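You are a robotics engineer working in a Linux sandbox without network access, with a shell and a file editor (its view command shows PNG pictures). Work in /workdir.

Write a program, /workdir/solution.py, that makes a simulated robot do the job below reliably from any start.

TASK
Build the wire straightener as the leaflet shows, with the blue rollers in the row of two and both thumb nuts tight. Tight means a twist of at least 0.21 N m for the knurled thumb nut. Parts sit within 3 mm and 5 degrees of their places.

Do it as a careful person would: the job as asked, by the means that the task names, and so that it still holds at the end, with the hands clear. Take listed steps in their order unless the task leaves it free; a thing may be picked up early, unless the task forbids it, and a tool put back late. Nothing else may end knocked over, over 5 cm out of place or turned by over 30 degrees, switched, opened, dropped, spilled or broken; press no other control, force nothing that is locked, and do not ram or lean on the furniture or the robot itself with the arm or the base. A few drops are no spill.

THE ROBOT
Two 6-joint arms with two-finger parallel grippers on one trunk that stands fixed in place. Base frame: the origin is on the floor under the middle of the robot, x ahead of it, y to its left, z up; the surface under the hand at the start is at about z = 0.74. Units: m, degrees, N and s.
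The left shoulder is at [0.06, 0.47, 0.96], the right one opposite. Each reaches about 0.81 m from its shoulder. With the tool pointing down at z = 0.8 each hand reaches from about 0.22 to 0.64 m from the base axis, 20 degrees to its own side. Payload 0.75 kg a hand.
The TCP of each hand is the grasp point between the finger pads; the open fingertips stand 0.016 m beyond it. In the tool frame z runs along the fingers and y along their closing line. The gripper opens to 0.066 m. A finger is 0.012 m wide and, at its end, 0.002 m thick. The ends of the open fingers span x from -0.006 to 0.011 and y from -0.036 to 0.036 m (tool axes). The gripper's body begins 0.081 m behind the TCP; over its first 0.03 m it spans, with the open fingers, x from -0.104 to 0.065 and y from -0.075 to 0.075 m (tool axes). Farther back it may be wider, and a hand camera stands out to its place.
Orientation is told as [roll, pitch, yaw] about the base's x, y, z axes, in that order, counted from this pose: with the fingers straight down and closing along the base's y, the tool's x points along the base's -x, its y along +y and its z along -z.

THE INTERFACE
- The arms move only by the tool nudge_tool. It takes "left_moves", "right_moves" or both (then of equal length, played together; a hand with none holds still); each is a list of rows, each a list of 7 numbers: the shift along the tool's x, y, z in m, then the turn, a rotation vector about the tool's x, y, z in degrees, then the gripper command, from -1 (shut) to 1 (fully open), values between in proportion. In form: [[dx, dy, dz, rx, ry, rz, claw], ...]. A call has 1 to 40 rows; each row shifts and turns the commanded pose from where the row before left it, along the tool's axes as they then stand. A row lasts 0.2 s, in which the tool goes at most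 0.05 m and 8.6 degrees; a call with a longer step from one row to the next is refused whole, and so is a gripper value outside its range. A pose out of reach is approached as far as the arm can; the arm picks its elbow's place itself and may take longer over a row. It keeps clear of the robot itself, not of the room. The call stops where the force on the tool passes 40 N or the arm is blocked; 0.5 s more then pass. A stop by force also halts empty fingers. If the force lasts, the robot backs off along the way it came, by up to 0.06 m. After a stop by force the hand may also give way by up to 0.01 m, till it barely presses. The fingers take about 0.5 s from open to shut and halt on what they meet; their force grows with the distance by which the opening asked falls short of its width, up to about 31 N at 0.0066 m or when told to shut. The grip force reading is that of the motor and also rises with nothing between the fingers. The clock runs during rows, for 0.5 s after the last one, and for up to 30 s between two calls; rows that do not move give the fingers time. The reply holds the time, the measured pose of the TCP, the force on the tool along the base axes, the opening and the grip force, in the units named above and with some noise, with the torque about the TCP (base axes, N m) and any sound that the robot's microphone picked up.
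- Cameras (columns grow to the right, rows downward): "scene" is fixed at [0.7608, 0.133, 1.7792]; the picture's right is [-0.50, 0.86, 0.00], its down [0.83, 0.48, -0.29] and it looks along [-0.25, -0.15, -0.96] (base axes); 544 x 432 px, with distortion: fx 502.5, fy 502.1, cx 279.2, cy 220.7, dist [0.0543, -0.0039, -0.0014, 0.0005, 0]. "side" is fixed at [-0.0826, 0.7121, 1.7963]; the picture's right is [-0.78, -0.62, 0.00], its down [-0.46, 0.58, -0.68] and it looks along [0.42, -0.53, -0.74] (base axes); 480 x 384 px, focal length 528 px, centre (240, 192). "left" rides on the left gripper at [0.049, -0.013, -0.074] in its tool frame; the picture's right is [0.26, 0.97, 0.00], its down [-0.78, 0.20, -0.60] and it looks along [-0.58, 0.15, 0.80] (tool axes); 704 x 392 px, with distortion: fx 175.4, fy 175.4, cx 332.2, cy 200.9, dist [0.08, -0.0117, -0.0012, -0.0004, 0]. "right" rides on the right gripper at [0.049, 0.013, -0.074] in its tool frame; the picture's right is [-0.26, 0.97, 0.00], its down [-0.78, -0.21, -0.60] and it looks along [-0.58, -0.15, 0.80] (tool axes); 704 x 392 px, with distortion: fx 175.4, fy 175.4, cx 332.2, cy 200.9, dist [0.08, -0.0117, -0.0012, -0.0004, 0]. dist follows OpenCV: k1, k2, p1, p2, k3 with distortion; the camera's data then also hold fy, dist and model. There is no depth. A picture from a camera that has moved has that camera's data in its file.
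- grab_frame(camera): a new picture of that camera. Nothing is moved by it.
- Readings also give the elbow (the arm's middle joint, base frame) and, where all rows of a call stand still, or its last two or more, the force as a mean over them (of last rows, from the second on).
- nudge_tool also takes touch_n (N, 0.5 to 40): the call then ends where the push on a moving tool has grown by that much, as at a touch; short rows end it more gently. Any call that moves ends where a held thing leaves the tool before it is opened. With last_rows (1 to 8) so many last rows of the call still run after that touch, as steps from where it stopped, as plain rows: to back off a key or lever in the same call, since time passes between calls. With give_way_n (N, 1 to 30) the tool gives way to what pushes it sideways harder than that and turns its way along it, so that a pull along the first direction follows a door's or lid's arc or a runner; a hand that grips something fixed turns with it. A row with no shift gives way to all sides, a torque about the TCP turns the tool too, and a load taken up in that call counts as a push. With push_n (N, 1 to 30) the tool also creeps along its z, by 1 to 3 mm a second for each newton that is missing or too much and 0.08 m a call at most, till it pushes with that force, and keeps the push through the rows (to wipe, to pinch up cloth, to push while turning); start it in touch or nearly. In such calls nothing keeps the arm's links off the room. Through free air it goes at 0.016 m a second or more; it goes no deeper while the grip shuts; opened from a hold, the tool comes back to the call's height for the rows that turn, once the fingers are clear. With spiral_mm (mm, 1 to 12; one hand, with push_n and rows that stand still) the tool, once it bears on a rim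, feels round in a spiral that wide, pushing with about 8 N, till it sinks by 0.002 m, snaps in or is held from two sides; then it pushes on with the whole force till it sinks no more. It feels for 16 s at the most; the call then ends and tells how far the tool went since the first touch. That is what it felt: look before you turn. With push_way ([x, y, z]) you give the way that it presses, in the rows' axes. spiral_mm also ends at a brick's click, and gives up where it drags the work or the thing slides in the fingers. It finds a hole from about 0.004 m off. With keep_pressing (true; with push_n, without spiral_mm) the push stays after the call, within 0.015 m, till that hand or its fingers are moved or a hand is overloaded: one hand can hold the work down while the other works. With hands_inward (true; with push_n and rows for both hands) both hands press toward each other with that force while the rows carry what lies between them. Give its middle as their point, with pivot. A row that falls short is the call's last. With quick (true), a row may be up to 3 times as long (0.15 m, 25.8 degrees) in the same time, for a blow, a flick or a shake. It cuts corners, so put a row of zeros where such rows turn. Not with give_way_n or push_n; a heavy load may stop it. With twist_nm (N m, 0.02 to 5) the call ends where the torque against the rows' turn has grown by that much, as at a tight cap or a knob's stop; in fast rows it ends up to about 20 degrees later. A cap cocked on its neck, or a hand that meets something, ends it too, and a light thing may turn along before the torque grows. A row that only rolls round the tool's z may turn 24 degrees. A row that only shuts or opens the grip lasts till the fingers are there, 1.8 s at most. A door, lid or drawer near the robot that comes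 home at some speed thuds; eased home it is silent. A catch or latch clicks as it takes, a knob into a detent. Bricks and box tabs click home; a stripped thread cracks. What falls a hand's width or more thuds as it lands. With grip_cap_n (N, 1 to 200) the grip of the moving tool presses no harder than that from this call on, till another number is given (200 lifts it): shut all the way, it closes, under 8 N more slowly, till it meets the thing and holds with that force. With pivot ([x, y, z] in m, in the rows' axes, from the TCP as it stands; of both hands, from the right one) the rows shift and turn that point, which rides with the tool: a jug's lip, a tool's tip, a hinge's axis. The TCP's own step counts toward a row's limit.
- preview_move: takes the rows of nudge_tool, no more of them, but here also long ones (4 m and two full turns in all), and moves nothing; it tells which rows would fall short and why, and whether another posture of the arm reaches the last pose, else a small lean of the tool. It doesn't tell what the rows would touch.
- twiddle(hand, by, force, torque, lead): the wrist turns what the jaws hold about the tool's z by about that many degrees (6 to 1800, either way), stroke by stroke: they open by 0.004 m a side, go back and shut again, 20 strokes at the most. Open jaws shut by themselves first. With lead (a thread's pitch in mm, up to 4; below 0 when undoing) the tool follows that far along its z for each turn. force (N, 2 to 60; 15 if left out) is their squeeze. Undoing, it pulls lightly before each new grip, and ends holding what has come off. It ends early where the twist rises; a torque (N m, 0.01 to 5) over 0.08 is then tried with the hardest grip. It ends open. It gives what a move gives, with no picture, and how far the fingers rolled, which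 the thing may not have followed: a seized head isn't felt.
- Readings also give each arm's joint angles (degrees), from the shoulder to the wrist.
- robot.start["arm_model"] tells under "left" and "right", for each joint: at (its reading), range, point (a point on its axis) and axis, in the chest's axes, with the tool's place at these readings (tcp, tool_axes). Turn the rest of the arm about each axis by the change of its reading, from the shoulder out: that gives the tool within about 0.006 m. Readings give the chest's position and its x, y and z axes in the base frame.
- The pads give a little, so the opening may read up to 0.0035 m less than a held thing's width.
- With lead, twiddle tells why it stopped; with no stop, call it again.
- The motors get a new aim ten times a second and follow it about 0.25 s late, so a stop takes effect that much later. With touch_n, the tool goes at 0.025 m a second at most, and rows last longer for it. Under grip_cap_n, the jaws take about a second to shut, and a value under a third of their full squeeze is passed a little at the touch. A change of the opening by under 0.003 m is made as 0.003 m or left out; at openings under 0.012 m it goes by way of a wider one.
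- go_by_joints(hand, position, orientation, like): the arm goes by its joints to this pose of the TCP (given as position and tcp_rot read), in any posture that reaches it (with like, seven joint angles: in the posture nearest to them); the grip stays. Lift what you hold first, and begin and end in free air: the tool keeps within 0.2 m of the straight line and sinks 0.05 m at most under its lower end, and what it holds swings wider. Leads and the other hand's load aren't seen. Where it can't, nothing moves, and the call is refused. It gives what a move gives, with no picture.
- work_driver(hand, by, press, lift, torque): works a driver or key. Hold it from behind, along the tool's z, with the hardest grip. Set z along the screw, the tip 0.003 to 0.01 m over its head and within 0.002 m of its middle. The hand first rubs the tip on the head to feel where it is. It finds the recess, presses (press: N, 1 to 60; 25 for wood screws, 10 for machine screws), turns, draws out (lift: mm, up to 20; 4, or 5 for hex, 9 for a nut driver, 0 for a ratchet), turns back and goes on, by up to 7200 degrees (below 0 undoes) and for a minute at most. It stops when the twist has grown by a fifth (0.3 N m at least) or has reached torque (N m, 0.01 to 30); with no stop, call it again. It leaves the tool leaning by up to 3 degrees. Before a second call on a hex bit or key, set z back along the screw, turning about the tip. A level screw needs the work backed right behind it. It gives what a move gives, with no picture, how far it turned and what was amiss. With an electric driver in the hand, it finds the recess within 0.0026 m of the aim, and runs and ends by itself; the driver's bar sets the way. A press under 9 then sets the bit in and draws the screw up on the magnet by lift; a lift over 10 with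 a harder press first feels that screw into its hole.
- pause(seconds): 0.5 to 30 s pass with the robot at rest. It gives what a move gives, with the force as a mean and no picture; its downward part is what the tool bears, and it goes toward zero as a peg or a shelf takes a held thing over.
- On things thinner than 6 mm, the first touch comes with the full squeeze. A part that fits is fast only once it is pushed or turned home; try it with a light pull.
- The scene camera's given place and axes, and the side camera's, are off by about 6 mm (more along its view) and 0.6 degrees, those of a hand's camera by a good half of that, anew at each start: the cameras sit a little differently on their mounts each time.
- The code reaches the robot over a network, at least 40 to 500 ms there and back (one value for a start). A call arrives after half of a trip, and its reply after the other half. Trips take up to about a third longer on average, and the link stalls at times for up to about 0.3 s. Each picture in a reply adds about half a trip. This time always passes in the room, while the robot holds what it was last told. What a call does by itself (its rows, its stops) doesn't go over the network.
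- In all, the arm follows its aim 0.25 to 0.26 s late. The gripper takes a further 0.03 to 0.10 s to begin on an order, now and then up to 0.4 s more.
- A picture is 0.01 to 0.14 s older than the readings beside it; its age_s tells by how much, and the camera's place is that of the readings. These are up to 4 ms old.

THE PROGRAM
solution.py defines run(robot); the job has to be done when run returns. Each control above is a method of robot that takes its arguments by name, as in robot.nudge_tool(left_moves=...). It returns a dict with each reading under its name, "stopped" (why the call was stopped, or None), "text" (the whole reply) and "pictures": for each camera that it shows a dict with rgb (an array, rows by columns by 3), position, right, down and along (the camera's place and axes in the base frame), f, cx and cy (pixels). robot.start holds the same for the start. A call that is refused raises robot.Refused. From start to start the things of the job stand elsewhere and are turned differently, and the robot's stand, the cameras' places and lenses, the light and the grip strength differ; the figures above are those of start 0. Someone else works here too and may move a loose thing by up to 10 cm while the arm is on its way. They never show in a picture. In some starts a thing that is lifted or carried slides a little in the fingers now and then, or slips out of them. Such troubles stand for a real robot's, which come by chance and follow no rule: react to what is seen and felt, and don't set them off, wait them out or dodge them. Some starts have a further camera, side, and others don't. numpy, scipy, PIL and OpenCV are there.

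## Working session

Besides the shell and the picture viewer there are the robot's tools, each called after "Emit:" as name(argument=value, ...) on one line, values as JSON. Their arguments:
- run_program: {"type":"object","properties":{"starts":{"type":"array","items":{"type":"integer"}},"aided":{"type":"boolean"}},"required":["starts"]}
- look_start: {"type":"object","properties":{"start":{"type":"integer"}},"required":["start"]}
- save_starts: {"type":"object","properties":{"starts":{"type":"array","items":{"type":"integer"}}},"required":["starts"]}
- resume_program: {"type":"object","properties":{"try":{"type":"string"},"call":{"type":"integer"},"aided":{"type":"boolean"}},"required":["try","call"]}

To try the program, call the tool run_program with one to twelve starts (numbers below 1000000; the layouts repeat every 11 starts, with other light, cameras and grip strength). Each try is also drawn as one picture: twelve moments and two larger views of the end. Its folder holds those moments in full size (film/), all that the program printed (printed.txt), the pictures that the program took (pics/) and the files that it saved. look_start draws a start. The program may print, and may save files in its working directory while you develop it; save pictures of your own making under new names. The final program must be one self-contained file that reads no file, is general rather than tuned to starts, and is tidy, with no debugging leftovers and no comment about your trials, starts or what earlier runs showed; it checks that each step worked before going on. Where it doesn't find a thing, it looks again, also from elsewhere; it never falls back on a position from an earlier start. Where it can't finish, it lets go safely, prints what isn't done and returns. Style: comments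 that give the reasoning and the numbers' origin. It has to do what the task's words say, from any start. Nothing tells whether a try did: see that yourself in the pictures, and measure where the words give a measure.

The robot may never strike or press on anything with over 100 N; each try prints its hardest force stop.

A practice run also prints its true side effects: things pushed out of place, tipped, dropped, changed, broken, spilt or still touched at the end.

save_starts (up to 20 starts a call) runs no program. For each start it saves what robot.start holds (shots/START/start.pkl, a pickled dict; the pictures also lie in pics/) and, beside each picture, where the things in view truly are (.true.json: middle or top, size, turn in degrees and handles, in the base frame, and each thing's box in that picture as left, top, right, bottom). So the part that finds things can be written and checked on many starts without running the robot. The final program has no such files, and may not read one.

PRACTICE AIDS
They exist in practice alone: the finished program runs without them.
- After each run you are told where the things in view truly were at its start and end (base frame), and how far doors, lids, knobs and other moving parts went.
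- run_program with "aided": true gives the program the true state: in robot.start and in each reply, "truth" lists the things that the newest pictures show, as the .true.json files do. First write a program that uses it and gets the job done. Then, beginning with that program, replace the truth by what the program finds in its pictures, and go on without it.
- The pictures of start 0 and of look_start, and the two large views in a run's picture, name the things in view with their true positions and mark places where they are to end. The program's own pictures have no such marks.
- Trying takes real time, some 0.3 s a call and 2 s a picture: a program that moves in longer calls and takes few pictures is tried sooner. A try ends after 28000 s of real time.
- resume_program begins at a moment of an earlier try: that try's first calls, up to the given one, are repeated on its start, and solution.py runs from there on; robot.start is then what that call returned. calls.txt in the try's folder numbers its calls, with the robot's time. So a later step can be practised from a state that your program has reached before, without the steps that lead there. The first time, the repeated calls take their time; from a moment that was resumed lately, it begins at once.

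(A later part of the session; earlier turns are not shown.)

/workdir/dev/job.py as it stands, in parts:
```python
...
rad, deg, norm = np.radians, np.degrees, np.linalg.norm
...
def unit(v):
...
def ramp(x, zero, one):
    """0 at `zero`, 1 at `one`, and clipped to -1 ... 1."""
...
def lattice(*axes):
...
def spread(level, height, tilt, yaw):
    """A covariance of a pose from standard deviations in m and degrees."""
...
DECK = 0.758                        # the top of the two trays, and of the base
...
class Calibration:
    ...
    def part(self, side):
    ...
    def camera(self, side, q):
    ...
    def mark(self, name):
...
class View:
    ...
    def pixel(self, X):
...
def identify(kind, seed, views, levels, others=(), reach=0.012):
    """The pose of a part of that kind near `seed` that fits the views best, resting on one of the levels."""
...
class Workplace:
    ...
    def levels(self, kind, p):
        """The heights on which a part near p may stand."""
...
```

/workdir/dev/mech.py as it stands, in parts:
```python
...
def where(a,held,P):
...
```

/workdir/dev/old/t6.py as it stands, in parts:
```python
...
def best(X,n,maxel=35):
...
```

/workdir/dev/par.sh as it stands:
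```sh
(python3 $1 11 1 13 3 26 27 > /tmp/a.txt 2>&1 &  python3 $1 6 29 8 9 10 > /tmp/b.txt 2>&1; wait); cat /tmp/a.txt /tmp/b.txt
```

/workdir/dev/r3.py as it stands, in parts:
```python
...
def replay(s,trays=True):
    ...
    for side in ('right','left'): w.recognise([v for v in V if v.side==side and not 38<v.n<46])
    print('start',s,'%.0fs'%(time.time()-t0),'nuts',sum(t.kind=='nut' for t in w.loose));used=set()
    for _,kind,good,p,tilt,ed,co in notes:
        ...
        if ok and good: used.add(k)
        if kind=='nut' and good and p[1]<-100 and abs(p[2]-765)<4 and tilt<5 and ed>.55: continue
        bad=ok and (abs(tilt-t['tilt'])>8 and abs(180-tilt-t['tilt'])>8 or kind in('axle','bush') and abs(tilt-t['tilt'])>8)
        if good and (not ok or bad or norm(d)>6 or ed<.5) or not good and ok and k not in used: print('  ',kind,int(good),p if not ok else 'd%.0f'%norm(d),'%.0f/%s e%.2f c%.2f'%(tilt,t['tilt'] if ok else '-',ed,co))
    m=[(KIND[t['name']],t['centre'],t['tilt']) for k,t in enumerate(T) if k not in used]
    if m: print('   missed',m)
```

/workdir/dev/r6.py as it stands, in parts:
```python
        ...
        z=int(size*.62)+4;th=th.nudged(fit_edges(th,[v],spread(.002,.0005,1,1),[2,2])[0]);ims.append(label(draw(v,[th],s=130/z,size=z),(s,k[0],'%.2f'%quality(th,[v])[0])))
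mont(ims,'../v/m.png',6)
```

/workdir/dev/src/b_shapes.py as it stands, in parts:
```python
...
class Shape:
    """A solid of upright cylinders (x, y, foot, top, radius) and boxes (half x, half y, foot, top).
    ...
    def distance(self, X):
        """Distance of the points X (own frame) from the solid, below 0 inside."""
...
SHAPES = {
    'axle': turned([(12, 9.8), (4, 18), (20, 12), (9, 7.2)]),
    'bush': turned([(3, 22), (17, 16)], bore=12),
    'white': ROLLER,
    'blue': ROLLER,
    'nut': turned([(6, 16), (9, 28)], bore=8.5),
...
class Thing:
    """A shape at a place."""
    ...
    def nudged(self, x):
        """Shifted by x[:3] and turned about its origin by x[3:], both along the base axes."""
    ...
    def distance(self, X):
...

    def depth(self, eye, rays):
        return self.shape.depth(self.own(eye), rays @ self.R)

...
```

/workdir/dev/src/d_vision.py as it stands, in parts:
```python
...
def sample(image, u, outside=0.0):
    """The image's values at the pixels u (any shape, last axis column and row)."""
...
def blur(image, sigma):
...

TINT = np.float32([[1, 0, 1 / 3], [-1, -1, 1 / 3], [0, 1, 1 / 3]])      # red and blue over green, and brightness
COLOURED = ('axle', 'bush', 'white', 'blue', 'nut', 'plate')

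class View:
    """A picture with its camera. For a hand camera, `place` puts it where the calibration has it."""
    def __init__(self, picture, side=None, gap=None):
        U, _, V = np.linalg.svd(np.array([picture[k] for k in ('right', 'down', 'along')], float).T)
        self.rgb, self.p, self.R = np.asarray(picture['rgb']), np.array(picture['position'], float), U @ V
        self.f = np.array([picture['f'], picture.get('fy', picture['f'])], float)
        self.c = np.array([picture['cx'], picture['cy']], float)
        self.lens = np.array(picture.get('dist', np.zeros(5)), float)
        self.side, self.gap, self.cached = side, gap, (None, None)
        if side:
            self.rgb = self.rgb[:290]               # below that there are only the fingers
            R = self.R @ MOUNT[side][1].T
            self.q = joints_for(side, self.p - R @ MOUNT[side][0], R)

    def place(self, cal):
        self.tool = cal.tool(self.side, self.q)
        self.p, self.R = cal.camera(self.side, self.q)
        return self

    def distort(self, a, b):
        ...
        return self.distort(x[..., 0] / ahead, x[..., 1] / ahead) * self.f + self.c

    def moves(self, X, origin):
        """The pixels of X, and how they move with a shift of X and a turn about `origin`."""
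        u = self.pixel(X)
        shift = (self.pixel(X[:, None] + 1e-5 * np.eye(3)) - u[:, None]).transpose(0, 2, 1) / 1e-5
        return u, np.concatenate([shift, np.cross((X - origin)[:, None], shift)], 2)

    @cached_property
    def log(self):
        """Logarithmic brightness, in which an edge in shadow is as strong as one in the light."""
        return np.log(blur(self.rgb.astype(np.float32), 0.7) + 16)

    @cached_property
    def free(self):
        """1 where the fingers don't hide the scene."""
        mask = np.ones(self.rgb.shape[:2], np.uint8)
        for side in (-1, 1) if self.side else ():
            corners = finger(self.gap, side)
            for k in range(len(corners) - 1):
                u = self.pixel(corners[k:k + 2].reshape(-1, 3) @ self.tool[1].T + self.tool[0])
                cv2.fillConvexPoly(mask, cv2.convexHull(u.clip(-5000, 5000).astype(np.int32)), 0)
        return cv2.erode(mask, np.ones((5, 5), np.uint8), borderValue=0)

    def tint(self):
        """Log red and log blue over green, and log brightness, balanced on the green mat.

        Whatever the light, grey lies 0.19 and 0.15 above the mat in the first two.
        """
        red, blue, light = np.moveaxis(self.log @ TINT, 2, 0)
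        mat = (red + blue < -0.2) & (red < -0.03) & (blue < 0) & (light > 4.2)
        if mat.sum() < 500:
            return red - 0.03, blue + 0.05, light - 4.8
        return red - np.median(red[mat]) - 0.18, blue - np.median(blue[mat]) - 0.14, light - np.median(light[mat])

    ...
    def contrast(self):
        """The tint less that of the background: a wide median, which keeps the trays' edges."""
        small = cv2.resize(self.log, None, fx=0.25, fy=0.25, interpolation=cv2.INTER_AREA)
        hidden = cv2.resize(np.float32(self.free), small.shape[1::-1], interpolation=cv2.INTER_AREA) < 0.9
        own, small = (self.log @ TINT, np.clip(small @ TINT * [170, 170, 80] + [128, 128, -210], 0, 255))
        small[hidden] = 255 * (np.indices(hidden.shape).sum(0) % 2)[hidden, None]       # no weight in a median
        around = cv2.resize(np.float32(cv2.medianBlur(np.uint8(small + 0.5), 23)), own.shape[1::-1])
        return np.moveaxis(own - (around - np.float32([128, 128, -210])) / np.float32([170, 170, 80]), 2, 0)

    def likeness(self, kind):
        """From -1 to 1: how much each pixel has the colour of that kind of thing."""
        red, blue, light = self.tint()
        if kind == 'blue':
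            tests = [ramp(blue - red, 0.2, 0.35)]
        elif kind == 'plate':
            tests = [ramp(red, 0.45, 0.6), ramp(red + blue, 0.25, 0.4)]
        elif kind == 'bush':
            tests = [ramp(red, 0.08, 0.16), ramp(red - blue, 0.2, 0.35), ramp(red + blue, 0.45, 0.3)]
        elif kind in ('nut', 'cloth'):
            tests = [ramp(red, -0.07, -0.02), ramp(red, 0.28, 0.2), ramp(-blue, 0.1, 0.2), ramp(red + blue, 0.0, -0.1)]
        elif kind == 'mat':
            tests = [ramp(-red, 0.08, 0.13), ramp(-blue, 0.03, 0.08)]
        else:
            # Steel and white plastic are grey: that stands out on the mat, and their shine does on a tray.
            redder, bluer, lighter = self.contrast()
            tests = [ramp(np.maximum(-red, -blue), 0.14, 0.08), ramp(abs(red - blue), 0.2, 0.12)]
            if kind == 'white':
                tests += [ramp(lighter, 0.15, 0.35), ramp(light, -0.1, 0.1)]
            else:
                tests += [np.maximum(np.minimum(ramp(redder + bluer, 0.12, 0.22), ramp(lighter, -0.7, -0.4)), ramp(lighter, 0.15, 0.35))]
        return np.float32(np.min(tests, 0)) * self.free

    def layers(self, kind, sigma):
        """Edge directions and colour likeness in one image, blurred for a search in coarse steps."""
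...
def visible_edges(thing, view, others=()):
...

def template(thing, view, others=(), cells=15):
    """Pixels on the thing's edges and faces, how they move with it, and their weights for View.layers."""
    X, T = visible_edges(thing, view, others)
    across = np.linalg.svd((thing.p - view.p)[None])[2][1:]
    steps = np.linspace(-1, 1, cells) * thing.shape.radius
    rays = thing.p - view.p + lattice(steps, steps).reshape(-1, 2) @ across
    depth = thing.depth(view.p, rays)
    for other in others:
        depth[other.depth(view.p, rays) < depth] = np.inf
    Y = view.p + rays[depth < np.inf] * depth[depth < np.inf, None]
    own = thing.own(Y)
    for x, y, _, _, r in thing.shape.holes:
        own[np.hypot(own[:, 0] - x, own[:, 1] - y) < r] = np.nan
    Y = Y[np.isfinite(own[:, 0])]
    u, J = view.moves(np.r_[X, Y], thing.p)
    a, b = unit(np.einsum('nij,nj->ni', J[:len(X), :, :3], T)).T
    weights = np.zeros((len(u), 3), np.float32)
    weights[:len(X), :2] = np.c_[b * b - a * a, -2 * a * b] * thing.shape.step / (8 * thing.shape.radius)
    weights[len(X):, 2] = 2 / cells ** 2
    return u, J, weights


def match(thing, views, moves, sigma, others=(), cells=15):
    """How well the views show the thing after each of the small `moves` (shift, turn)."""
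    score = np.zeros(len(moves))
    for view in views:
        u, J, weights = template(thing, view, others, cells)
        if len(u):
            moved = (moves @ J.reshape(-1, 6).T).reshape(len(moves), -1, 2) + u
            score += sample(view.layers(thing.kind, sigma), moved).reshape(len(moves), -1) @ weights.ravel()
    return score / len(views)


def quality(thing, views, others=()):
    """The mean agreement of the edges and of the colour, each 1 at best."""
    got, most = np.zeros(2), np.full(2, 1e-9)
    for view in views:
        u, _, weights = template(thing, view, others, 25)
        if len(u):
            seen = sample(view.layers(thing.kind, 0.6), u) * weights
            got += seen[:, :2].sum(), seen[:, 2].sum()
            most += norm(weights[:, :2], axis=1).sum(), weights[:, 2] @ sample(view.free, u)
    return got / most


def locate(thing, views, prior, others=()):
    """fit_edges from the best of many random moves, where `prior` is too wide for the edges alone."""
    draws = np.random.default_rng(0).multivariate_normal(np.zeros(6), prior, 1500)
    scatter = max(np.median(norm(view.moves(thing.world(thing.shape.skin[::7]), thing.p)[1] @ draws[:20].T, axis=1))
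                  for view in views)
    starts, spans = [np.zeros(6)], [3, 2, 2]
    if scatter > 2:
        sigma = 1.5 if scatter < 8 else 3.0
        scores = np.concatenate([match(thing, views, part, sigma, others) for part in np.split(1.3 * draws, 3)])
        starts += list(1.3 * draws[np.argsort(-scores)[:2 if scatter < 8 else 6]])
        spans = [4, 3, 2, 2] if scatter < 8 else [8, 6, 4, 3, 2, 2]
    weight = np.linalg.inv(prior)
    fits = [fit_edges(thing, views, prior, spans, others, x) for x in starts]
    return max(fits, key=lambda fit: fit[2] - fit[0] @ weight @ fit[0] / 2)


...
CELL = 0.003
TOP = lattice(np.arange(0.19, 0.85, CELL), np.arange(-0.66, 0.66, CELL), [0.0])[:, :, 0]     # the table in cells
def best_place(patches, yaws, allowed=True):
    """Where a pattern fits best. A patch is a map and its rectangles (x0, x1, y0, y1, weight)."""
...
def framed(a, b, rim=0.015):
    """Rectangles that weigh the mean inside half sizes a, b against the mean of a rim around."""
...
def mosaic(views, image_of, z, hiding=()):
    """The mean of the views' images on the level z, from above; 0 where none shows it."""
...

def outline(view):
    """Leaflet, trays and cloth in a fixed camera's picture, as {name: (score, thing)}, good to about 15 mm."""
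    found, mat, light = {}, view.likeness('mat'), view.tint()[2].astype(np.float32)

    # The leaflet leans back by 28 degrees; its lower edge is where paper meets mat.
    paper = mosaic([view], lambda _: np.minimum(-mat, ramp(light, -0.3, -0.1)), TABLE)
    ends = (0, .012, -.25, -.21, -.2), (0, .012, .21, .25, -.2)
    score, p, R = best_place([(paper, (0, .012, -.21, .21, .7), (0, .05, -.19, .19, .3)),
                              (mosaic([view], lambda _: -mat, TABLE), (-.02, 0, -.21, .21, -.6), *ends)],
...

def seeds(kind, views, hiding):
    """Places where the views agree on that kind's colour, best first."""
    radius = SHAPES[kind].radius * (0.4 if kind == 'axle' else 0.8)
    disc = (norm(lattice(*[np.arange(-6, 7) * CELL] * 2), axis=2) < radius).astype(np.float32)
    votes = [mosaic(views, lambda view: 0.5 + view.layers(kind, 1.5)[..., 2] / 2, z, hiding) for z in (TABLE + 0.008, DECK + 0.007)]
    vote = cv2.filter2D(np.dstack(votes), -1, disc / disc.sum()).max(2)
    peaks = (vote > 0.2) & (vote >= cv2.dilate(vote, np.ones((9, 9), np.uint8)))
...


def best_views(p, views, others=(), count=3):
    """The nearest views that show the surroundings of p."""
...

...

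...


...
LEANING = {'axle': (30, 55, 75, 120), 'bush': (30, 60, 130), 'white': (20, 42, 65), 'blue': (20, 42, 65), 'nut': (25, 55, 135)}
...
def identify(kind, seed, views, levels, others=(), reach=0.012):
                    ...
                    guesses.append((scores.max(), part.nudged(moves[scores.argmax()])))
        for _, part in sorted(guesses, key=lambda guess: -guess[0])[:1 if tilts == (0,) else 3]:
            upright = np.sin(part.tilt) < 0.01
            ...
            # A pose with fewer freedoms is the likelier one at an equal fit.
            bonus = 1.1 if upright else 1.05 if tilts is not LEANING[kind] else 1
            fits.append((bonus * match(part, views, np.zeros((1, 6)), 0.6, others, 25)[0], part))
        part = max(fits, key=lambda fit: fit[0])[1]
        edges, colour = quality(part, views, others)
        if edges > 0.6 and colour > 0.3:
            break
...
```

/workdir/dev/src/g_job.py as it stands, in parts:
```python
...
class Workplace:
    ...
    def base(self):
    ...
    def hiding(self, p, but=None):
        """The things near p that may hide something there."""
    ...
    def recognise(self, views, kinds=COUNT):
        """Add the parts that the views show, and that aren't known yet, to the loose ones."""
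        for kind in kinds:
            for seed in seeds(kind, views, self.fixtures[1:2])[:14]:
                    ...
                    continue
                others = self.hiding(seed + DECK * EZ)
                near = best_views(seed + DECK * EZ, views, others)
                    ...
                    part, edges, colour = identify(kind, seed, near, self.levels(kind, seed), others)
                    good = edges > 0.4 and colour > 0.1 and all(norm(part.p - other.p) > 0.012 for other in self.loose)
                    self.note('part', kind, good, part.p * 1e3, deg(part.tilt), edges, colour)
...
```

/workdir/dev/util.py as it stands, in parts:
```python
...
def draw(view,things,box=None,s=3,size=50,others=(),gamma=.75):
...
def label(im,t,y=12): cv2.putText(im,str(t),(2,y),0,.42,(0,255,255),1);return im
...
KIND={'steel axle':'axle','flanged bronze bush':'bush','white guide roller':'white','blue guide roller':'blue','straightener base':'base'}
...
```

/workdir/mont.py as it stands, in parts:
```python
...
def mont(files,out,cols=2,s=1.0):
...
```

```bash
cd /workdir/dev; python3 - <<'E'
s=open('src/d_vision.py').read()
a=s.index("def template(");b=s.index("def match(")
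s=s[:a]+'''def template(thing, view, others=(), cells=17):
    """Pixels on the thing's edges, on its faces and just around it, how they move with it,
    and their weights for View.layers."""
    X, T = visible_edges(thing, view, others)
    steps = np.linspace(-1, 1, cells) * (thing.shape.radius + 0.004)
    rays = thing.p - view.p + lattice(steps, steps) @ np.linalg.svd((thing.p - view.p)[None])[2][1:]
    depth = thing.depth(view.p, rays)
    faces = depth < np.inf
    halo = (cv2.dilate(np.uint8(faces), np.ones((1 + cells // 12 * 2,) * 2, np.uint8)) > 0) & ~faces
    depth[~faces] = 1
    Y = view.p + rays * depth[..., None]
    own = thing.own(Y)
    for x, y, _, _, r in thing.shape.holes:
        faces &= np.hypot(own[..., 0] - x, own[..., 1] - y) > r
    for other in others:
        clear = other.depth(view.p, rays) > np.where(halo, 0.9, depth)
        faces, halo = faces & clear, halo & clear
    u, J = view.moves(np.r_[X, Y[faces], Y[halo]], thing.p)
    a, b = unit(np.einsum('nij,nj->ni', J[:len(X), :, :3], T)).T
    weights = np.zeros((len(u), 3), np.float32)
    weights[:len(X), :2] = np.c_[b * b - a * a, -2 * a * b] * thing.shape.step / (8 * thing.shape.radius)
    weights[len(X):, 2] = np.r_[np.ones(faces.sum()), np.full(halo.sum(), -0.5)] * 4 / cells ** 2
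    return u, J, weights


'''+s[b:]
s=s.replace("others=(), cells=15):\n    \"\"\"How well","others=(), cells=17):\n    \"\"\"How well")
a=s.index("def quality(");b=s.index("def locate(")
s=s[:a]+'''def quality(thing, views, others=()):
    """The mean agreement of the edges, and by how much the colour inside exceeds that around; 1 at best."""
    got, most = np.zeros(3), np.full(3, 1e-9)
    for view in views:
        u, _, weights = template(thing, view, others, 29)
        if len(u):
            seen, free = sample(view.layers(thing.kind, 0.6), u) * weights, sample(view.free, u)
            faces, halo = weights[:, 2] > 0, weights[:, 2] < 0
            got += seen[:, :2].sum(), seen[faces, 2].sum(), seen[halo, 2].sum()
            most += norm(weights[:, :2], axis=1).sum(), weights[faces, 2] @ free[faces], -weights[halo, 2] @ free[halo]
    edges, inside, around = got / most
    return edges, (inside + around) / 2


'''+s[b:]
a=s.index("def seeds(");b=s.index("def best_views(")
s=s[:a]+'''def seeds(kind, views, open_ground):
    """Places where the views agree on a spot of that kind's colour, best first."""
    radius = {'axle': 0.007, 'bush': 0.01}.get(kind, 0.016)
    away = norm(lattice(*[np.arange(-12, 13) * CELL] * 2), axis=2)
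    disc, ring = away < radius, (away > SHAPES[kind].radius + 0.003) & (away < SHAPES[kind].radius + 0.012)
    votes = [mosaic(views, lambda view: 0.5 + view.layers(kind, 1.5)[..., 2] / 2, z) for z in (0.748, 0.757, 0.768)]
    vote = cv2.filter2D(np.dstack(votes), -1, np.float32(disc / disc.sum() - 0.8 * ring / ring.sum())).max(2) * open_ground
    peaks = (vote > 0.15) & (vote >= cv2.dilate(vote, np.ones((9, 9), np.uint8)))
    return TOP[peaks][np.argsort(-vote[peaks])]


'''+s[b:]
s=s.replace("others, 25)[0], part))","others, 29)[0], part))").replace("if edges > 0.6 and colour > 0.3:","if edges > 0.55 and colour > 0.6:")
open('src/d_vision.py','w').write(s)
s=open('src/g_job.py').read()
a=s.index("        for kind in kinds:");b=s.index("                others = self.hiding(seed")
s=s[:a]+'''        leaflet = self.fixtures[1]
        open_ground = ((TOP - leaflet.p) @ unit(leaflet.R[:, 0] * [1, 1, 0]) < -0.008) | (abs(leaflet.own(TOP)[..., 1]) > 0.22)
        open_ground &= (abs(TOP[..., 1]) < 0.56) & (self.base.distance(TOP + 0.75 * EZ) > 0.003)
        for thing in self.fixtures[2:]:
            open_ground[thing.near(TOP + 0.75 * EZ, 0.0)] = False
        for kind in kinds:
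            for seed in seeds(kind, views, open_ground)[:12]:
                if any(thing.distance(seed + z * EZ) < 0.004 for thing in self.loose for z in (0.748, 0.766)):
                    continue
'''+s[b:]
s=s.replace("good = edges > 0.4 and colour > 0.1 and","good = edges > 0.15 and edges + colour > 0.8 and")
open('src/g_job.py','w').write(s)
s=open('src/b_shapes.py').read()
s=s.replace('''    def depth(self, eye, rays):
        return self.shape''','''    def near(self, X, margin):
        """Which of the points X lie within `margin` of the thing."""
        low, high = self.bounds
        near = ((X > low - margin) & (X < high + margin)).all(-1)
        near[near] = self.distance(X[near]) < margin
        return near

    def depth(self, eye, rays):
        return self.shape''')
open('src/b_shapes.py','w').write(s)
s=open('r3.py').read()
s=s.replace("norm(d)>6 or ed<.5)","norm(d)>6 or ed+co<.9)").replace("and ed>.55: continue","and ed>.5: continue").replace("    m=[(KIND","    for k,t in enumerate(T):\n        if k not in used and any(norm(t['centre']+off-n[3]/1e3)<.01 for n in notes): used.add(k)\n    m=[(KIND")
open('r3.py','w').write(s)
E
sh par.sh r3.py
```

```text
Traceback (most recent call last):
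  File "/workdir/dev/r3.py", line 1, in <module>
    from util import *
  File "/workdir/dev/util.py", line 6, in <module>
    np.set_printoptions(suppress=True,linewidth=200,precision=2)
    ^^
NameError: name 'np' is not defined
start 6 47s nuts 2
   nut 1 [ 547.4 -426.9  754.5] 95/- e0.79 c0.54
   white 1 [679.8 124.  763. ] 43/- e0.45 c0.39
   white 1 [694.1  -2.5 761.7] 40/- e0.50 c0.40
   white 1 [703.3 -95.2 759.2] 43/- e0.48 c0.33
   white 1 [ 708.8 -119.3  756.4] 48/- e0.53 c0.29
   white 1 [696.6 -36.2 761.9] 41/- e0.55 c0.39
   missed [('axle', [0.517, 0.479, 0.768], 0)]
start 29 45s nuts 3
   bush 1 [ 521.6 -526.1  754.9] 54/- e0.80 c0.37
   bush 1 [ 434.  -505.9  754.2] 60/- e0.65 c0.17
   bush 1 [ 452.7 -511.4  754.2] 56/- e0.90 c0.12
   nut 1 [ 551.9 -539.7  753.8] 89/- e0.49 c0.35
   white 1 [ 710.3 -209.1  760.9] 59/- e0.43 c0.43
   white 1 [ 709.3 -182.9  761.5] 59/- e0.48 c0.41
   white 1 [575.7  23.4 747.3] 0/- e0.75 c0.27
   blue 1 [ 395.4 -190.8  757.1] 77/- e0.34 c0.64
   white 1 [ 701.2 -128.4  756.2] 35/- e0.59 c0.36
   axle 1 d4 99/99 e0.21 c0.67
   axle 1 d3 99/99 e0.21 c0.62
start 8 49s nuts 2
   bush 1 d3 108/100 e0.38 c0.66
   bush 1 [ 539.4 -504.8  749.7] 0/- e0.86 c-0.02
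   nut 1 [ 479.8 -436.3  771. ] 180/- e0.59 c0.54
   white 1 [700.8  46.3 757.9] 40/- e0.44 c0.39
   white 1 [718.2 -75.4 749.3] 43/- e0.49 c0.42
   white 1 [ 709.  -109.8  762.5] 43/- e0.51 c0.37
   white 1 [ 707.  -156.8  765.3] 47/- e0.53 c0.31
   axle 0 d4 0/0 e0.27 c0.49
   axle 1 [713.6 -92.  755.7] 59/- e0.46 c0.49
   axle 0 d3 98/99 e0.08 c0.56
   axle 1 [ 599.6 -200.7  767.5] 99/- e0.33 c0.50
   missed [('axle', [0.509, 0.111, 0.762], 0)]
start 9 46s nuts 1
   bush 1 [ 587.2 -544.7  754.7] 58/- e0.46 c0.76
   white 1 [709.9  18.3 765.2] 36/- e0.55 c0.39
   axle 1 d1 0/0 e0.33 c0.55
   axle 0 d8 77/99 e0.34 c0.33
   white 1 [715.   72.1 762.1] 41/- e0.54 c0.44
   white 1 [721.6 111.8 755.9] 46/- e0.50 c0.38
start 10 49s nuts 2
   nut 1 [ 486.2 -428.3  768.8] 180/- e0.57 c0.56
   white 1 [699.3  62.1 760.1] 37/- e0.34 c0.52
   white 1 [ 708.2 -108.1  759.6] 46/- e0.54 c0.32
   white 1 [ 726.2 -166.9  752.4] 52/- e0.54 c0.42
   bush 1 d3 92/100 e0.27 c0.70
   white 1 [698.6 -62.3 764.1] 43/- e0.63 c0.30
```

```bash
cd /workdir/dev; cat > build.py <<'E'
import glob,sys,os
src=''.join(open(f).read() for f in sorted(glob.glob('/workdir/dev/src/*.py')))
if open('/workdir/dev/job.py').read()!=src:
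    open('/workdir/dev/job.tmp%d'%os.getpid(),'w').write(src);os.replace('/workdir/dev/job.tmp%d'%os.getpid(),'/workdir/dev/job.py')
E
cat > r8.py <<'E'
from r3 import *
ims=[]
for s,items in ((8,[('axle',.552,.425),('axle',.509,.111),('nut',.48,-.436)]),(9,[('axle',.636,.178)]),(6,[('axle',.517,.479)])):
    w,V=replay(s)
    for k,x,y in items:
        p=np.array([x,y,DECK])+w.off;vs=best_views(p,[v for v in V if (v.side=='left')==(p[1]>0) and not 38<v.n<46],w.hiding(p))
        th,e,c=identify(k,p*[1,1,0],vs,w.levels(k,p),w.hiding(p))
        for v in vs:
            u=v.pixel(th.p).astype(int);z=32
            ims.append(label(draw(v,[th],s=4,size=z),(s,v.n,'%.2f %.2f'%quality(th,[v]))))
            M=np.array([[4,0,-(u[0]-z)*4],[0,4,-(u[1]-z)*4]],float);L=v.layers(k,.6)
            ims.append(cv2.warpAffine(np.uint8(np.dstack([127+127*L[...,2],255*norm(L[...,:2],axis=2),0*L[...,0]])),M,(256,256)))
        ims+=[0*ims[-1]]*(6-2*len(vs))
mont(ims,'../v/m.png',6)
E
python3 r8.py
```

```text
(no output)
```

View /workdir/v/m.png

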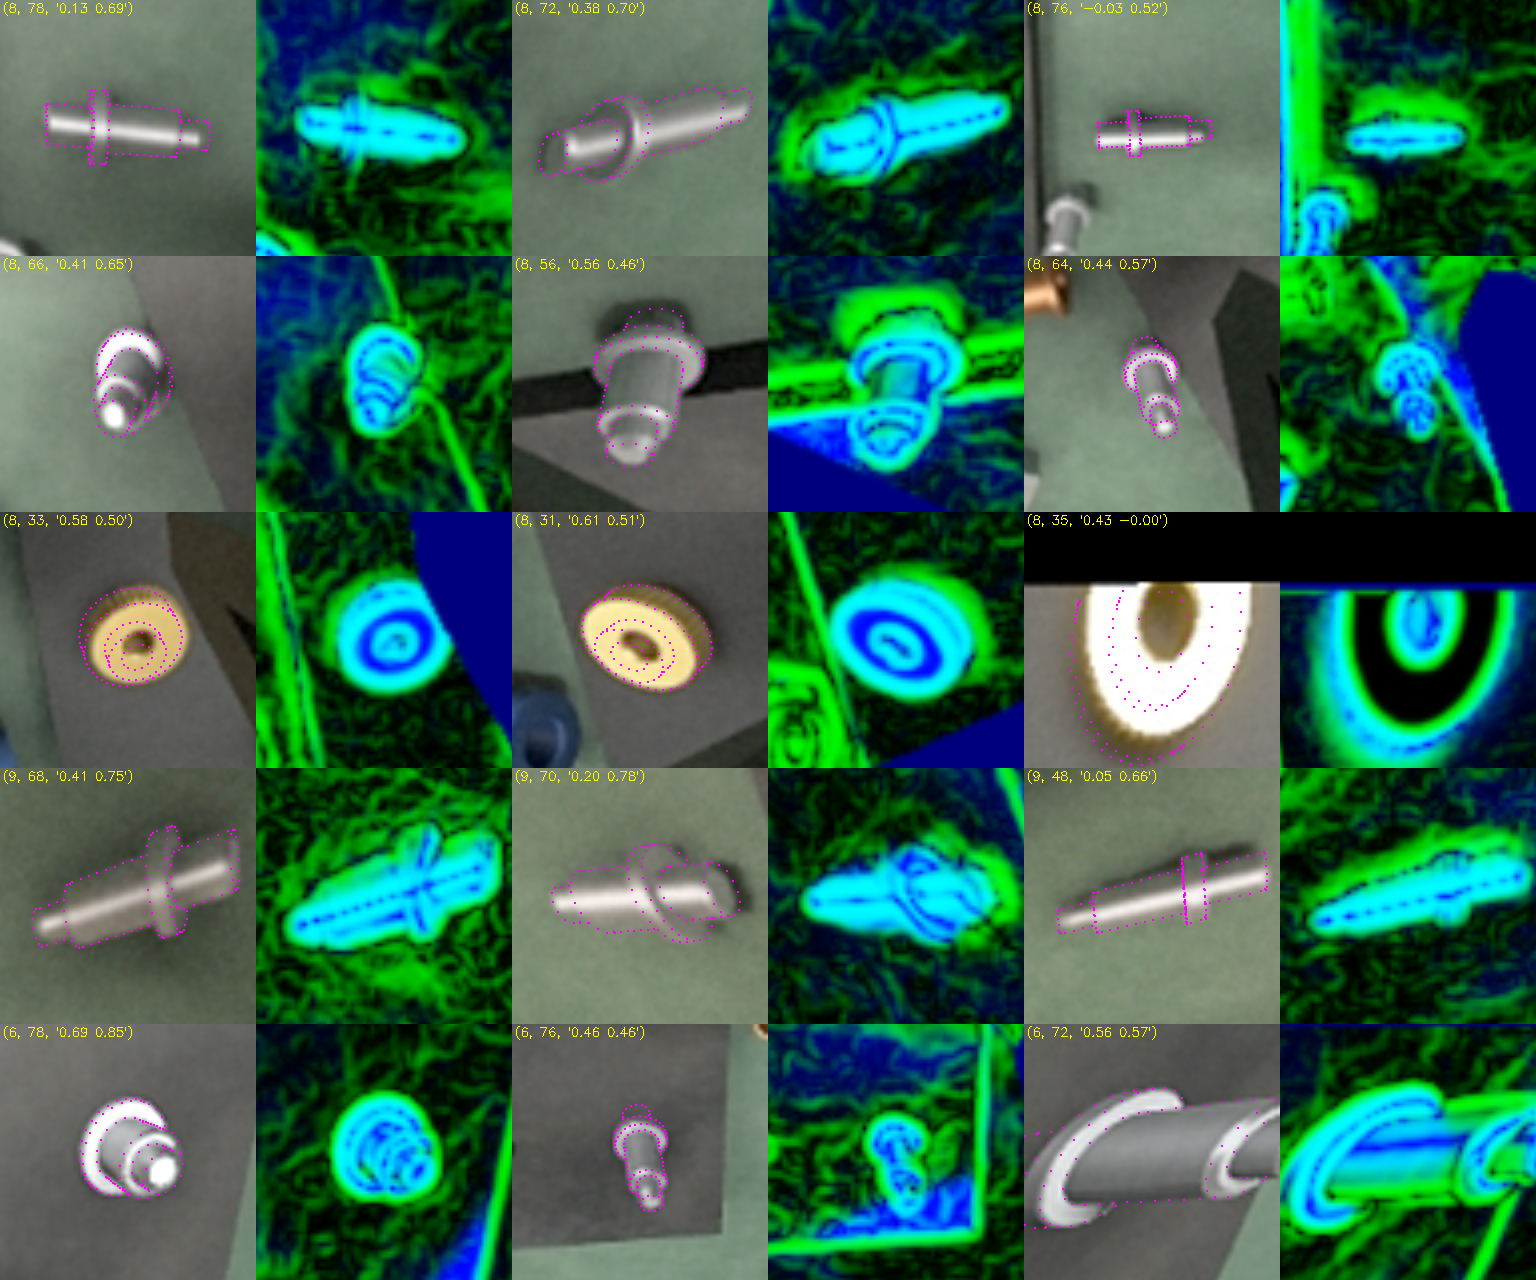

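```bash
cd /workdir/dev; python3 - <<'E'
s=open('src/d_vision.py').read()
# channels: brightness and stretched colour
a=s.index("    @cached_property\n    def log(self):");b=s.index("    @cached_property\n    def free(")
s=s[:a]+'''    @cached_property
    def log(self):
        """Log red and log blue over green, and log brightness, so that an edge in shadow is as
        strong as one in the light; all three scaled by STRETCH."""
        mix = np.float32([[1, 0, 1 / 3], [-1, -1, 1 / 3], [0, 1, 1 / 3]]) * STRETCH
        return np.log(blur(self.rgb.astype(np.float32), 0.7) + 16) @ mix

'''+s[b:]
s=s.replace("TINT = np.float32([[1, 0, 1 / 3], [-1, -1, 1 / 3], [0, 1, 1 / 3]])      # red and blue over green, and brightness\n","STRETCH = np.float32([1.7, 1.7, 1.4])      # steel on the mat differs by little more than its colour\n")
s=s.replace("np.moveaxis(self.log @ TINT, 2, 0)","np.moveaxis(self.log / STRETCH, 2, 0)")
s=s.replace("own, small = (self.log @ TINT, np.clip(small @ TINT * [170, 170, 80] + [128, 128, -210], 0, 255))","own, small = self.log / STRETCH, np.clip(small / STRETCH * [170, 170, 80] + [128, 128, -210], 0, 255)")
s=s.replace("""                tests += [np.maximum(np.minimum(ramp(redder + bluer, 0.12, 0.22), ramp(lighter, -0.7, -0.4)), ramp(lighter, 0.15, 0.35))]
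        return np.float32(np.min(tests, 0)) * self.free
""","""                on_mat = np.min([ramp(redder + bluer, 0.12, 0.22), ramp(lighter, -0.7, -0.4), 1 - 2 * self.showing(self.greys)], 0)
                tests += [np.maximum(on_mat, ramp(lighter, 0.15, 0.35))]
        like = np.float32(np.min(tests, 0))
        if kind in ('nut', 'bush'):
            like[(self.rgb[..., 1] > 245) & (like < 0)] = 0        # a glare has no colour
        return like * self.free

    def showing(self, things):
        \"\"\"1 where the picture has one of these things, give or take 2 mm.\"\"\"
        rows, columns = self.rgb.shape[:2]
        u = lattice(np.arange(1.5, columns, 4), np.arange(1.5, rows, 4)).transpose(1, 0, 2)
        x = cv2.undistortPoints(((u - self.c) / self.f).reshape(-1, 1, 2), np.eye(3), self.lens).reshape(u.shape)
        rays = np.dstack([x, np.ones(u.shape[:2])]) @ self.R.T
        hit = np.zeros(u.shape[:2], np.float32)
        for thing in things:
            hit[thing.shape.depth(thing.own(self.p), rays @ thing.R, shrink=-0.002) < np.inf] = 1
        return cv2.resize(hit, None, fx=4, fy=4)[:rows, :columns]
""")
s=s.replace("        self.side, self.gap, self.cached = side, gap, (None, None)\n","        self.side, self.gap, self.cached = side, gap, (None, None)\n        self.greys = []                             # the trays and the base\n")
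s=s.replace("""        self.p, self.R = cal.camera(self.side, self.q)
""","""        self.p, self.R = cal.camera(self.side, self.q)
        self.greys = [cal.mark(name) for name in cal.MARKS]
""")
a=s.index("    weights = np.zeros((len(u), 3), np.float32)");b=s.index("def locate(")
s=s[:a]+'''    colours = np.r_[np.ones(faces.sum()), np.full(halo.sum(), -0.5)] * 4 / cells ** 2
    return u, J, np.float32(np.c_[b * b - a * a, -2 * a * b]), np.float32(colours)


def agreement(view, kind, sigma, u, directions):
    """For a template at the pixels u: how well each edge point is met, and the colour's likeness at the others."""
    seen, count = sample(view.layers(kind, sigma), u), len(directions)
    return np.maximum(seen[..., :count, 0] * directions[:, 0] + seen[..., :count, 1] * directions[:, 1], 0), seen[..., count:, 2]


def match(thing, views, moves, sigma, others=(), cells=17):
    """How well the views show the thing after each of the small `moves` (shift, turn)."""
    score = np.zeros(len(moves))
    for view in views:
        u, J, directions, colours = template(thing, view, others, cells)
        if len(u):
            moved = (moves @ J.reshape(-1, 6).T).reshape(len(moves), -1, 2) + u
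            edges, like = agreement(view, thing.kind, sigma, moved, directions)
            # Any clutter meets a quarter of an edge.
            score += (edges - 0.25).sum(1) * thing.shape.step / (6 * thing.shape.radius) + like @ colours
    return score / len(views)


def quality(thing, views, others=()):
    """The mean agreement of the edges, and by how much the colour inside exceeds that around; 1 at best."""
    got, most = np.zeros(3), np.full(3, 1e-9)
    for view in views:
        u, _, directions, colours = template(thing, view, others, 29)
        if len(u):
            edges, like = agreement(view, thing.kind, 0.6, u, directions)
            free, faces = sample(view.free, u)[len(edges):], colours > 0
            got += edges.sum(), like[faces].sum(), like[~faces].sum()
            most += len(edges), free[faces].sum(), free[~faces].sum()
    edges, inside, around = got / most
    return edges, (inside - around) / 2


'''+s[b:]
s=s.replace("    and their weights for View.layers.\"\"\"","    the edges' doubled directions and the weights of the colours.\"\"\"")
s=s.replace("""            bonus = 1.1 if upright else 1.05 if tilts is not LEANING[kind] else 1
            fits.append((bonus * match(""","""            bonus = 0.12 if part.tilt < 0.01 or tilts == (0,) else 0.06 if tilts is not LEANING[kind] else 0
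            fits.append((bonus + match(""").replace("part.tilt < 0.01 or tilts == (0,)","tilts == (0,)").replace("if edges > 0.55 and colour > 0.6:","if edges > 0.6 and colour > 0.6:")
a=s.index("def outline(view):");b=s.index("def seeds(")
s=s[:a]+'''def find_leaflet(views):
    """The leaflet leans back by 28 degrees; its lower edge is where paper meets mat."""
    solid = mosaic(views, lambda view: -view.likeness('mat'), TABLE)
    paper = np.minimum(solid, mosaic(views, lambda view: ramp(view.tint()[2], -0.3, -0.1), TABLE))
    ends = (0, .012, -.25, -.21, -.2), (0, .012, .21, .25, -.2)
    score, p, R = best_place([(paper, (0, .012, -.21, .21, .7), (0, .05, -.19, .19, .3)),
                              (solid, (-.02, 0, -.21, .21, -.6), *ends)], range(-30, 31, 2), TOP[..., 0] > 0.6)
    return score / 2, Thing('leaflet', p + TABLE * EZ, R @ ry(rad(28)))


def find_tray(views, side, hiding):
    solid = mosaic(views, lambda view: -view.likeness('mat'), DECK, hiding)
    dark = np.minimum(solid, mosaic(views, lambda view: ramp(view.tint()[2], 0.3, 0.1), DECK, hiding))
    score, p, R = best_place([(dark, (-.1, .1, -.13, .13, 1)), (solid, *framed(.1, .13))], range(-20, 21, 2),
                             (-SIGN[side] * TOP[..., 1] > 0.1) & (TOP[..., 0] > 0.32))
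    return score / 3, Thing('tray', p + DECK * EZ, R)


def find_cloth(views, hiding):
    """Whatever is yellow over more than a nut's width, as a heap 45 mm high; a list of one or none."""
    yellow = blur(mosaic(views, lambda view: view.likeness('cloth'), DECK, hiding), 1.5) > 0
    heap = TOP[::4, ::4][cv2.morphologyEx(np.uint8(yellow), cv2.MORPH_OPEN, np.ones((13, 13), np.uint8))[::4, ::4] > 0]
    heap = heap[heap[:, 1] < 0]
    if len(heap) == 0:
        return []
    middle = heap.mean(0)
    return [Thing('cloth', middle + TABLE * EZ, shape=Shape([(x, y, 0, .045, .009) for x, y, _ in heap - middle], step=0.02))]


'''+s[b:]
s=s.replace("""        elif kind in ('nut', 'cloth'):
""","""        elif kind == 'cloth':
            tests = [ramp(red, -0.07, -0.02), ramp(-blue, 0.3, 0.45), ramp(red + blue, -0.05, -0.15)]
        elif kind == 'nut':
""")
open('src/d_vision.py','w').write(s)
s=open('src/g_job.py').read()
s=s.replace("""        for thing in self.fixtures[2:]:
            open_ground[thing.near(TOP + 0.75 * EZ, 0.0)] = False
        for kind in kinds:
            for seed in seeds(kind, views, open_ground)[:12]:""","""        for thing in self.fixtures[2:]:
            open_ground[thing.near(TOP + 0.75 * EZ, 0.003)] = False
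        for kind in kinds:
            for seed in seeds(kind, views, open_ground)[:12]:""")
s=s.replace("good = edges > 0.15 and edges + colour > 0.8 and","good = colour > 0.4 and edges + colour > 0.9 and")
open('src/g_job.py','w').write(s)
s=open('r3.py').read()
s=s.replace("    T={}\n","""    L=w.fixtures[1];vs=[v for v in V if v.p[0]>.4]
    x=locate(L,vs,spread(.012,.0005,.1,1.5),[])[0];w.lx=x;w.fixtures[1]=L.nudged(x)
    w.oldcloth=w.fixtures[2];w.fixtures[2:]=find_cloth([v for v in V if v.side=='right'],w.fixtures[1:2])
    T={}
""",1).replace("'nuts',sum(","w.lx[:2]*1e3,'nuts',sum(").replace("ed+co<.9)","ed+co<1)")
open('r3.py','w').write(s)
E
python3 build.py; sh par.sh r3.py
```

```text
start 11 57s [ 3.2 -1.5] nuts 1
   bush 1 [420.8 176.6 766.4] 0/- e0.51 c0.67
   nut 1 [ 543.9 -525.   754.7] 97/- e0.43 c0.55
   white 1 [ 705.7 -172.6  753. ] 54/- e0.64 c0.45
start 1 59s [6.4 0.9] nuts 1
   bush 1 d9 0/0 e0.51 c0.50
   axle 1 d2 107/99 e0.47 c0.60
   bush 1 [659.3  21.4 749.8] 0/- e0.77 c0.46
start 13 52s [2.7 7.7] nuts 2
   bush 1 d1 110/100 e0.46 c0.50
   bush 1 [ 428.8 -402.1  749.6] 109/- e0.60 c0.44
   white 1 [706.5 -38.5 759.9] 42/- e0.57 c0.43
   white 1 [700.3 -23.3 762.4] 38/- e0.57 c0.42
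start 3 52s [12.7 -0.9] nuts 2
   white 1 [ 716.2 -100.9  766.6] 86/- e0.42 c0.50
   white 1 [711.9  39.2 759.4] 38/- e0.57 c0.41
   white 1 [715.3  -6.8 755.1] 43/- e0.54 c0.45
   axle 1 d4 101/99 e0.36 c0.58
   axle 1 [712.6 -32.7 755.7] 119/- e0.41 c0.50
   blue 1 [ 400.7 -188.6  757.8] 35/- e0.49 c0.52
start 26 49s [2.1 2.1] nuts 3
   bush 1 [ 615.8 -538.9  754. ] 22/- e0.63 c0.66
   nut 1 [ 443.1 -457.9  750.8] 22/- e0.59 c0.51
   nut 1 [585.3  51.  770.2] 89/- e0.47 c0.47
   missed [('axle', [0.652, 0.19, 0.751], 75)]
start 27 50s [0.2 0.5] nuts 1
   bush 1 d6 29/0 e0.43 c0.49
   blue 1 [ 572.1 -224.1  756.4] 56/- e0.65 c0.59
   white 1 [ 714.7 -103.2  761.7] 38/- e0.65 c0.48
   axle 1 [ 716.  -134.   755.4] 56/- e0.52 c0.49
   axle 1 d2 94/99 e0.31 c0.60
   missed [('axle', [0.693, 0.194, 0.762], 0)]
start 6 63s [ 2.5 -2.4] nuts 1
   bush 1 [ 608.9 -476.5  748.9] 97/- e0.50 c0.77
start 29 59s [7. 4.] nuts 2
   white 1 [ 713.5 -203.3  754. ] 55/- e0.61 c0.41
   blue 1 [ 395.5 -186.4  757.3] 35/- e0.52 c0.50
   bush 1 [ 563.6 -179.2  749.9] 101/- e0.51 c0.49
   axle 1 d2 99/99 e0.35 c0.62
start 8 62s [-0.8  4.4] nuts 3
   nut 1 [526.   27.  747.5] 0/- e0.59 c0.41
   white 1 [702.5  45.6 755.8] 43/- e0.49 c0.41
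   axle 1 d2 0/0 e0.39 c0.55
   axle 1 [710.  -64.3 755.7] 58/- e0.41 c0.49
   axle 1 d1 0/0 e0.44 c0.50
   white 1 [ 709.3 -100.8  760.8] 40/- e0.62 c0.42
   axle 1 d3 99/99 e0.33 c0.64
start 9 56s [ 5.1 -5.7] nuts 1
   blue 1 [ 546.3 -351.2  748.4] 1/- e0.64 c0.62
   bush 1 [ 609.8 -479.2  749.8] 88/- e0.66 c0.84
   nut 1 [ 428.7 -407.1  754. ] 76/- e0.84 c0.47
   axle 1 d1 0/0 e0.43 c0.50
   white 1 [714.6  85.7 762.1] 41/- e0.59 c0.42
   missed [('blue', [0.543, -0.353, 0.758], 46)]
start 10 58s [3.2 6.8] nuts 2
   white 1 [ 726.6 -167.3  752.1] 52/- e0.63 c0.41
```

```bash
cd /workdir; ls; ls dev dev/src; wc -l dev/src/*.py dev/*.py; cat solution.py
```

```text
crop.py
dev
mont.py
pics
runs
shots
solution.py
start0
v
dev:
__pycache__
arm.py
build.py
cal_s0.pkl
core.py
devjob.py
job.py
m1.py
m2.py
mech.py
old
par.sh
r1.py
r2.py
r3.py
r4.py
r5.py
r6.py
r7.py
r8.py
s1.py
s2.py
src
util.py

dev/src:
a_geometry.py
b_shapes.py
c_kinematics.py
d_vision.py
e_arm.py
f_room.py
g_job.py
    76 dev/src/a_geometry.py
   173 dev/src/b_shapes.py
   155 dev/src/c_kinematics.py
   417 dev/src/d_vision.py
    85 dev/src/e_arm.py
    83 dev/src/f_room.py
   189 dev/src/g_job.py
   108 dev/arm.py
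     4 dev/build.py
   247 dev/core.py
    46 dev/devjob.py
  1178 dev/job.py
    16 dev/m1.py
    20 dev/m2.py
    44 dev/mech.py
    15 dev/r1.py
     8 dev/r2.py
    41 dev/r3.py
     8 dev/r4.py
    10 dev/r5.py
    19 dev/r6.py
    44 dev/r7.py
    14 dev/r8.py
     6 dev/s1.py
     6 dev/s2.py
    45 dev/util.py
  3057 total
import sys
sys.path.insert(0,'/workdir/dev')
from devjob import *
def run(robot):
    w=Workplace(Counted(robot))
    try:
        found=w.overview();w.plate=found['plate'][1];save('overview',w)
        for side in ('right','left'):
            a=w.arms[side];V=w.calibrate(a);w.sweep(a)
            if side=='right':
                t=w.cal.mark('right')
                for ang in ((0,45,0),(50,45,0)):
                    w.look_at(a,t.world(np.array([-.06,-.07,0])),.17,*ang)
                for ang in ((0,20,0),(30,35,40)):
                    w.look_at(a,w.plate.p,.18,*ang)
        save('end',w)
    finally: pickle.dump(LOG,open('log.pkl','wb'))
    print('\n'*30)
```

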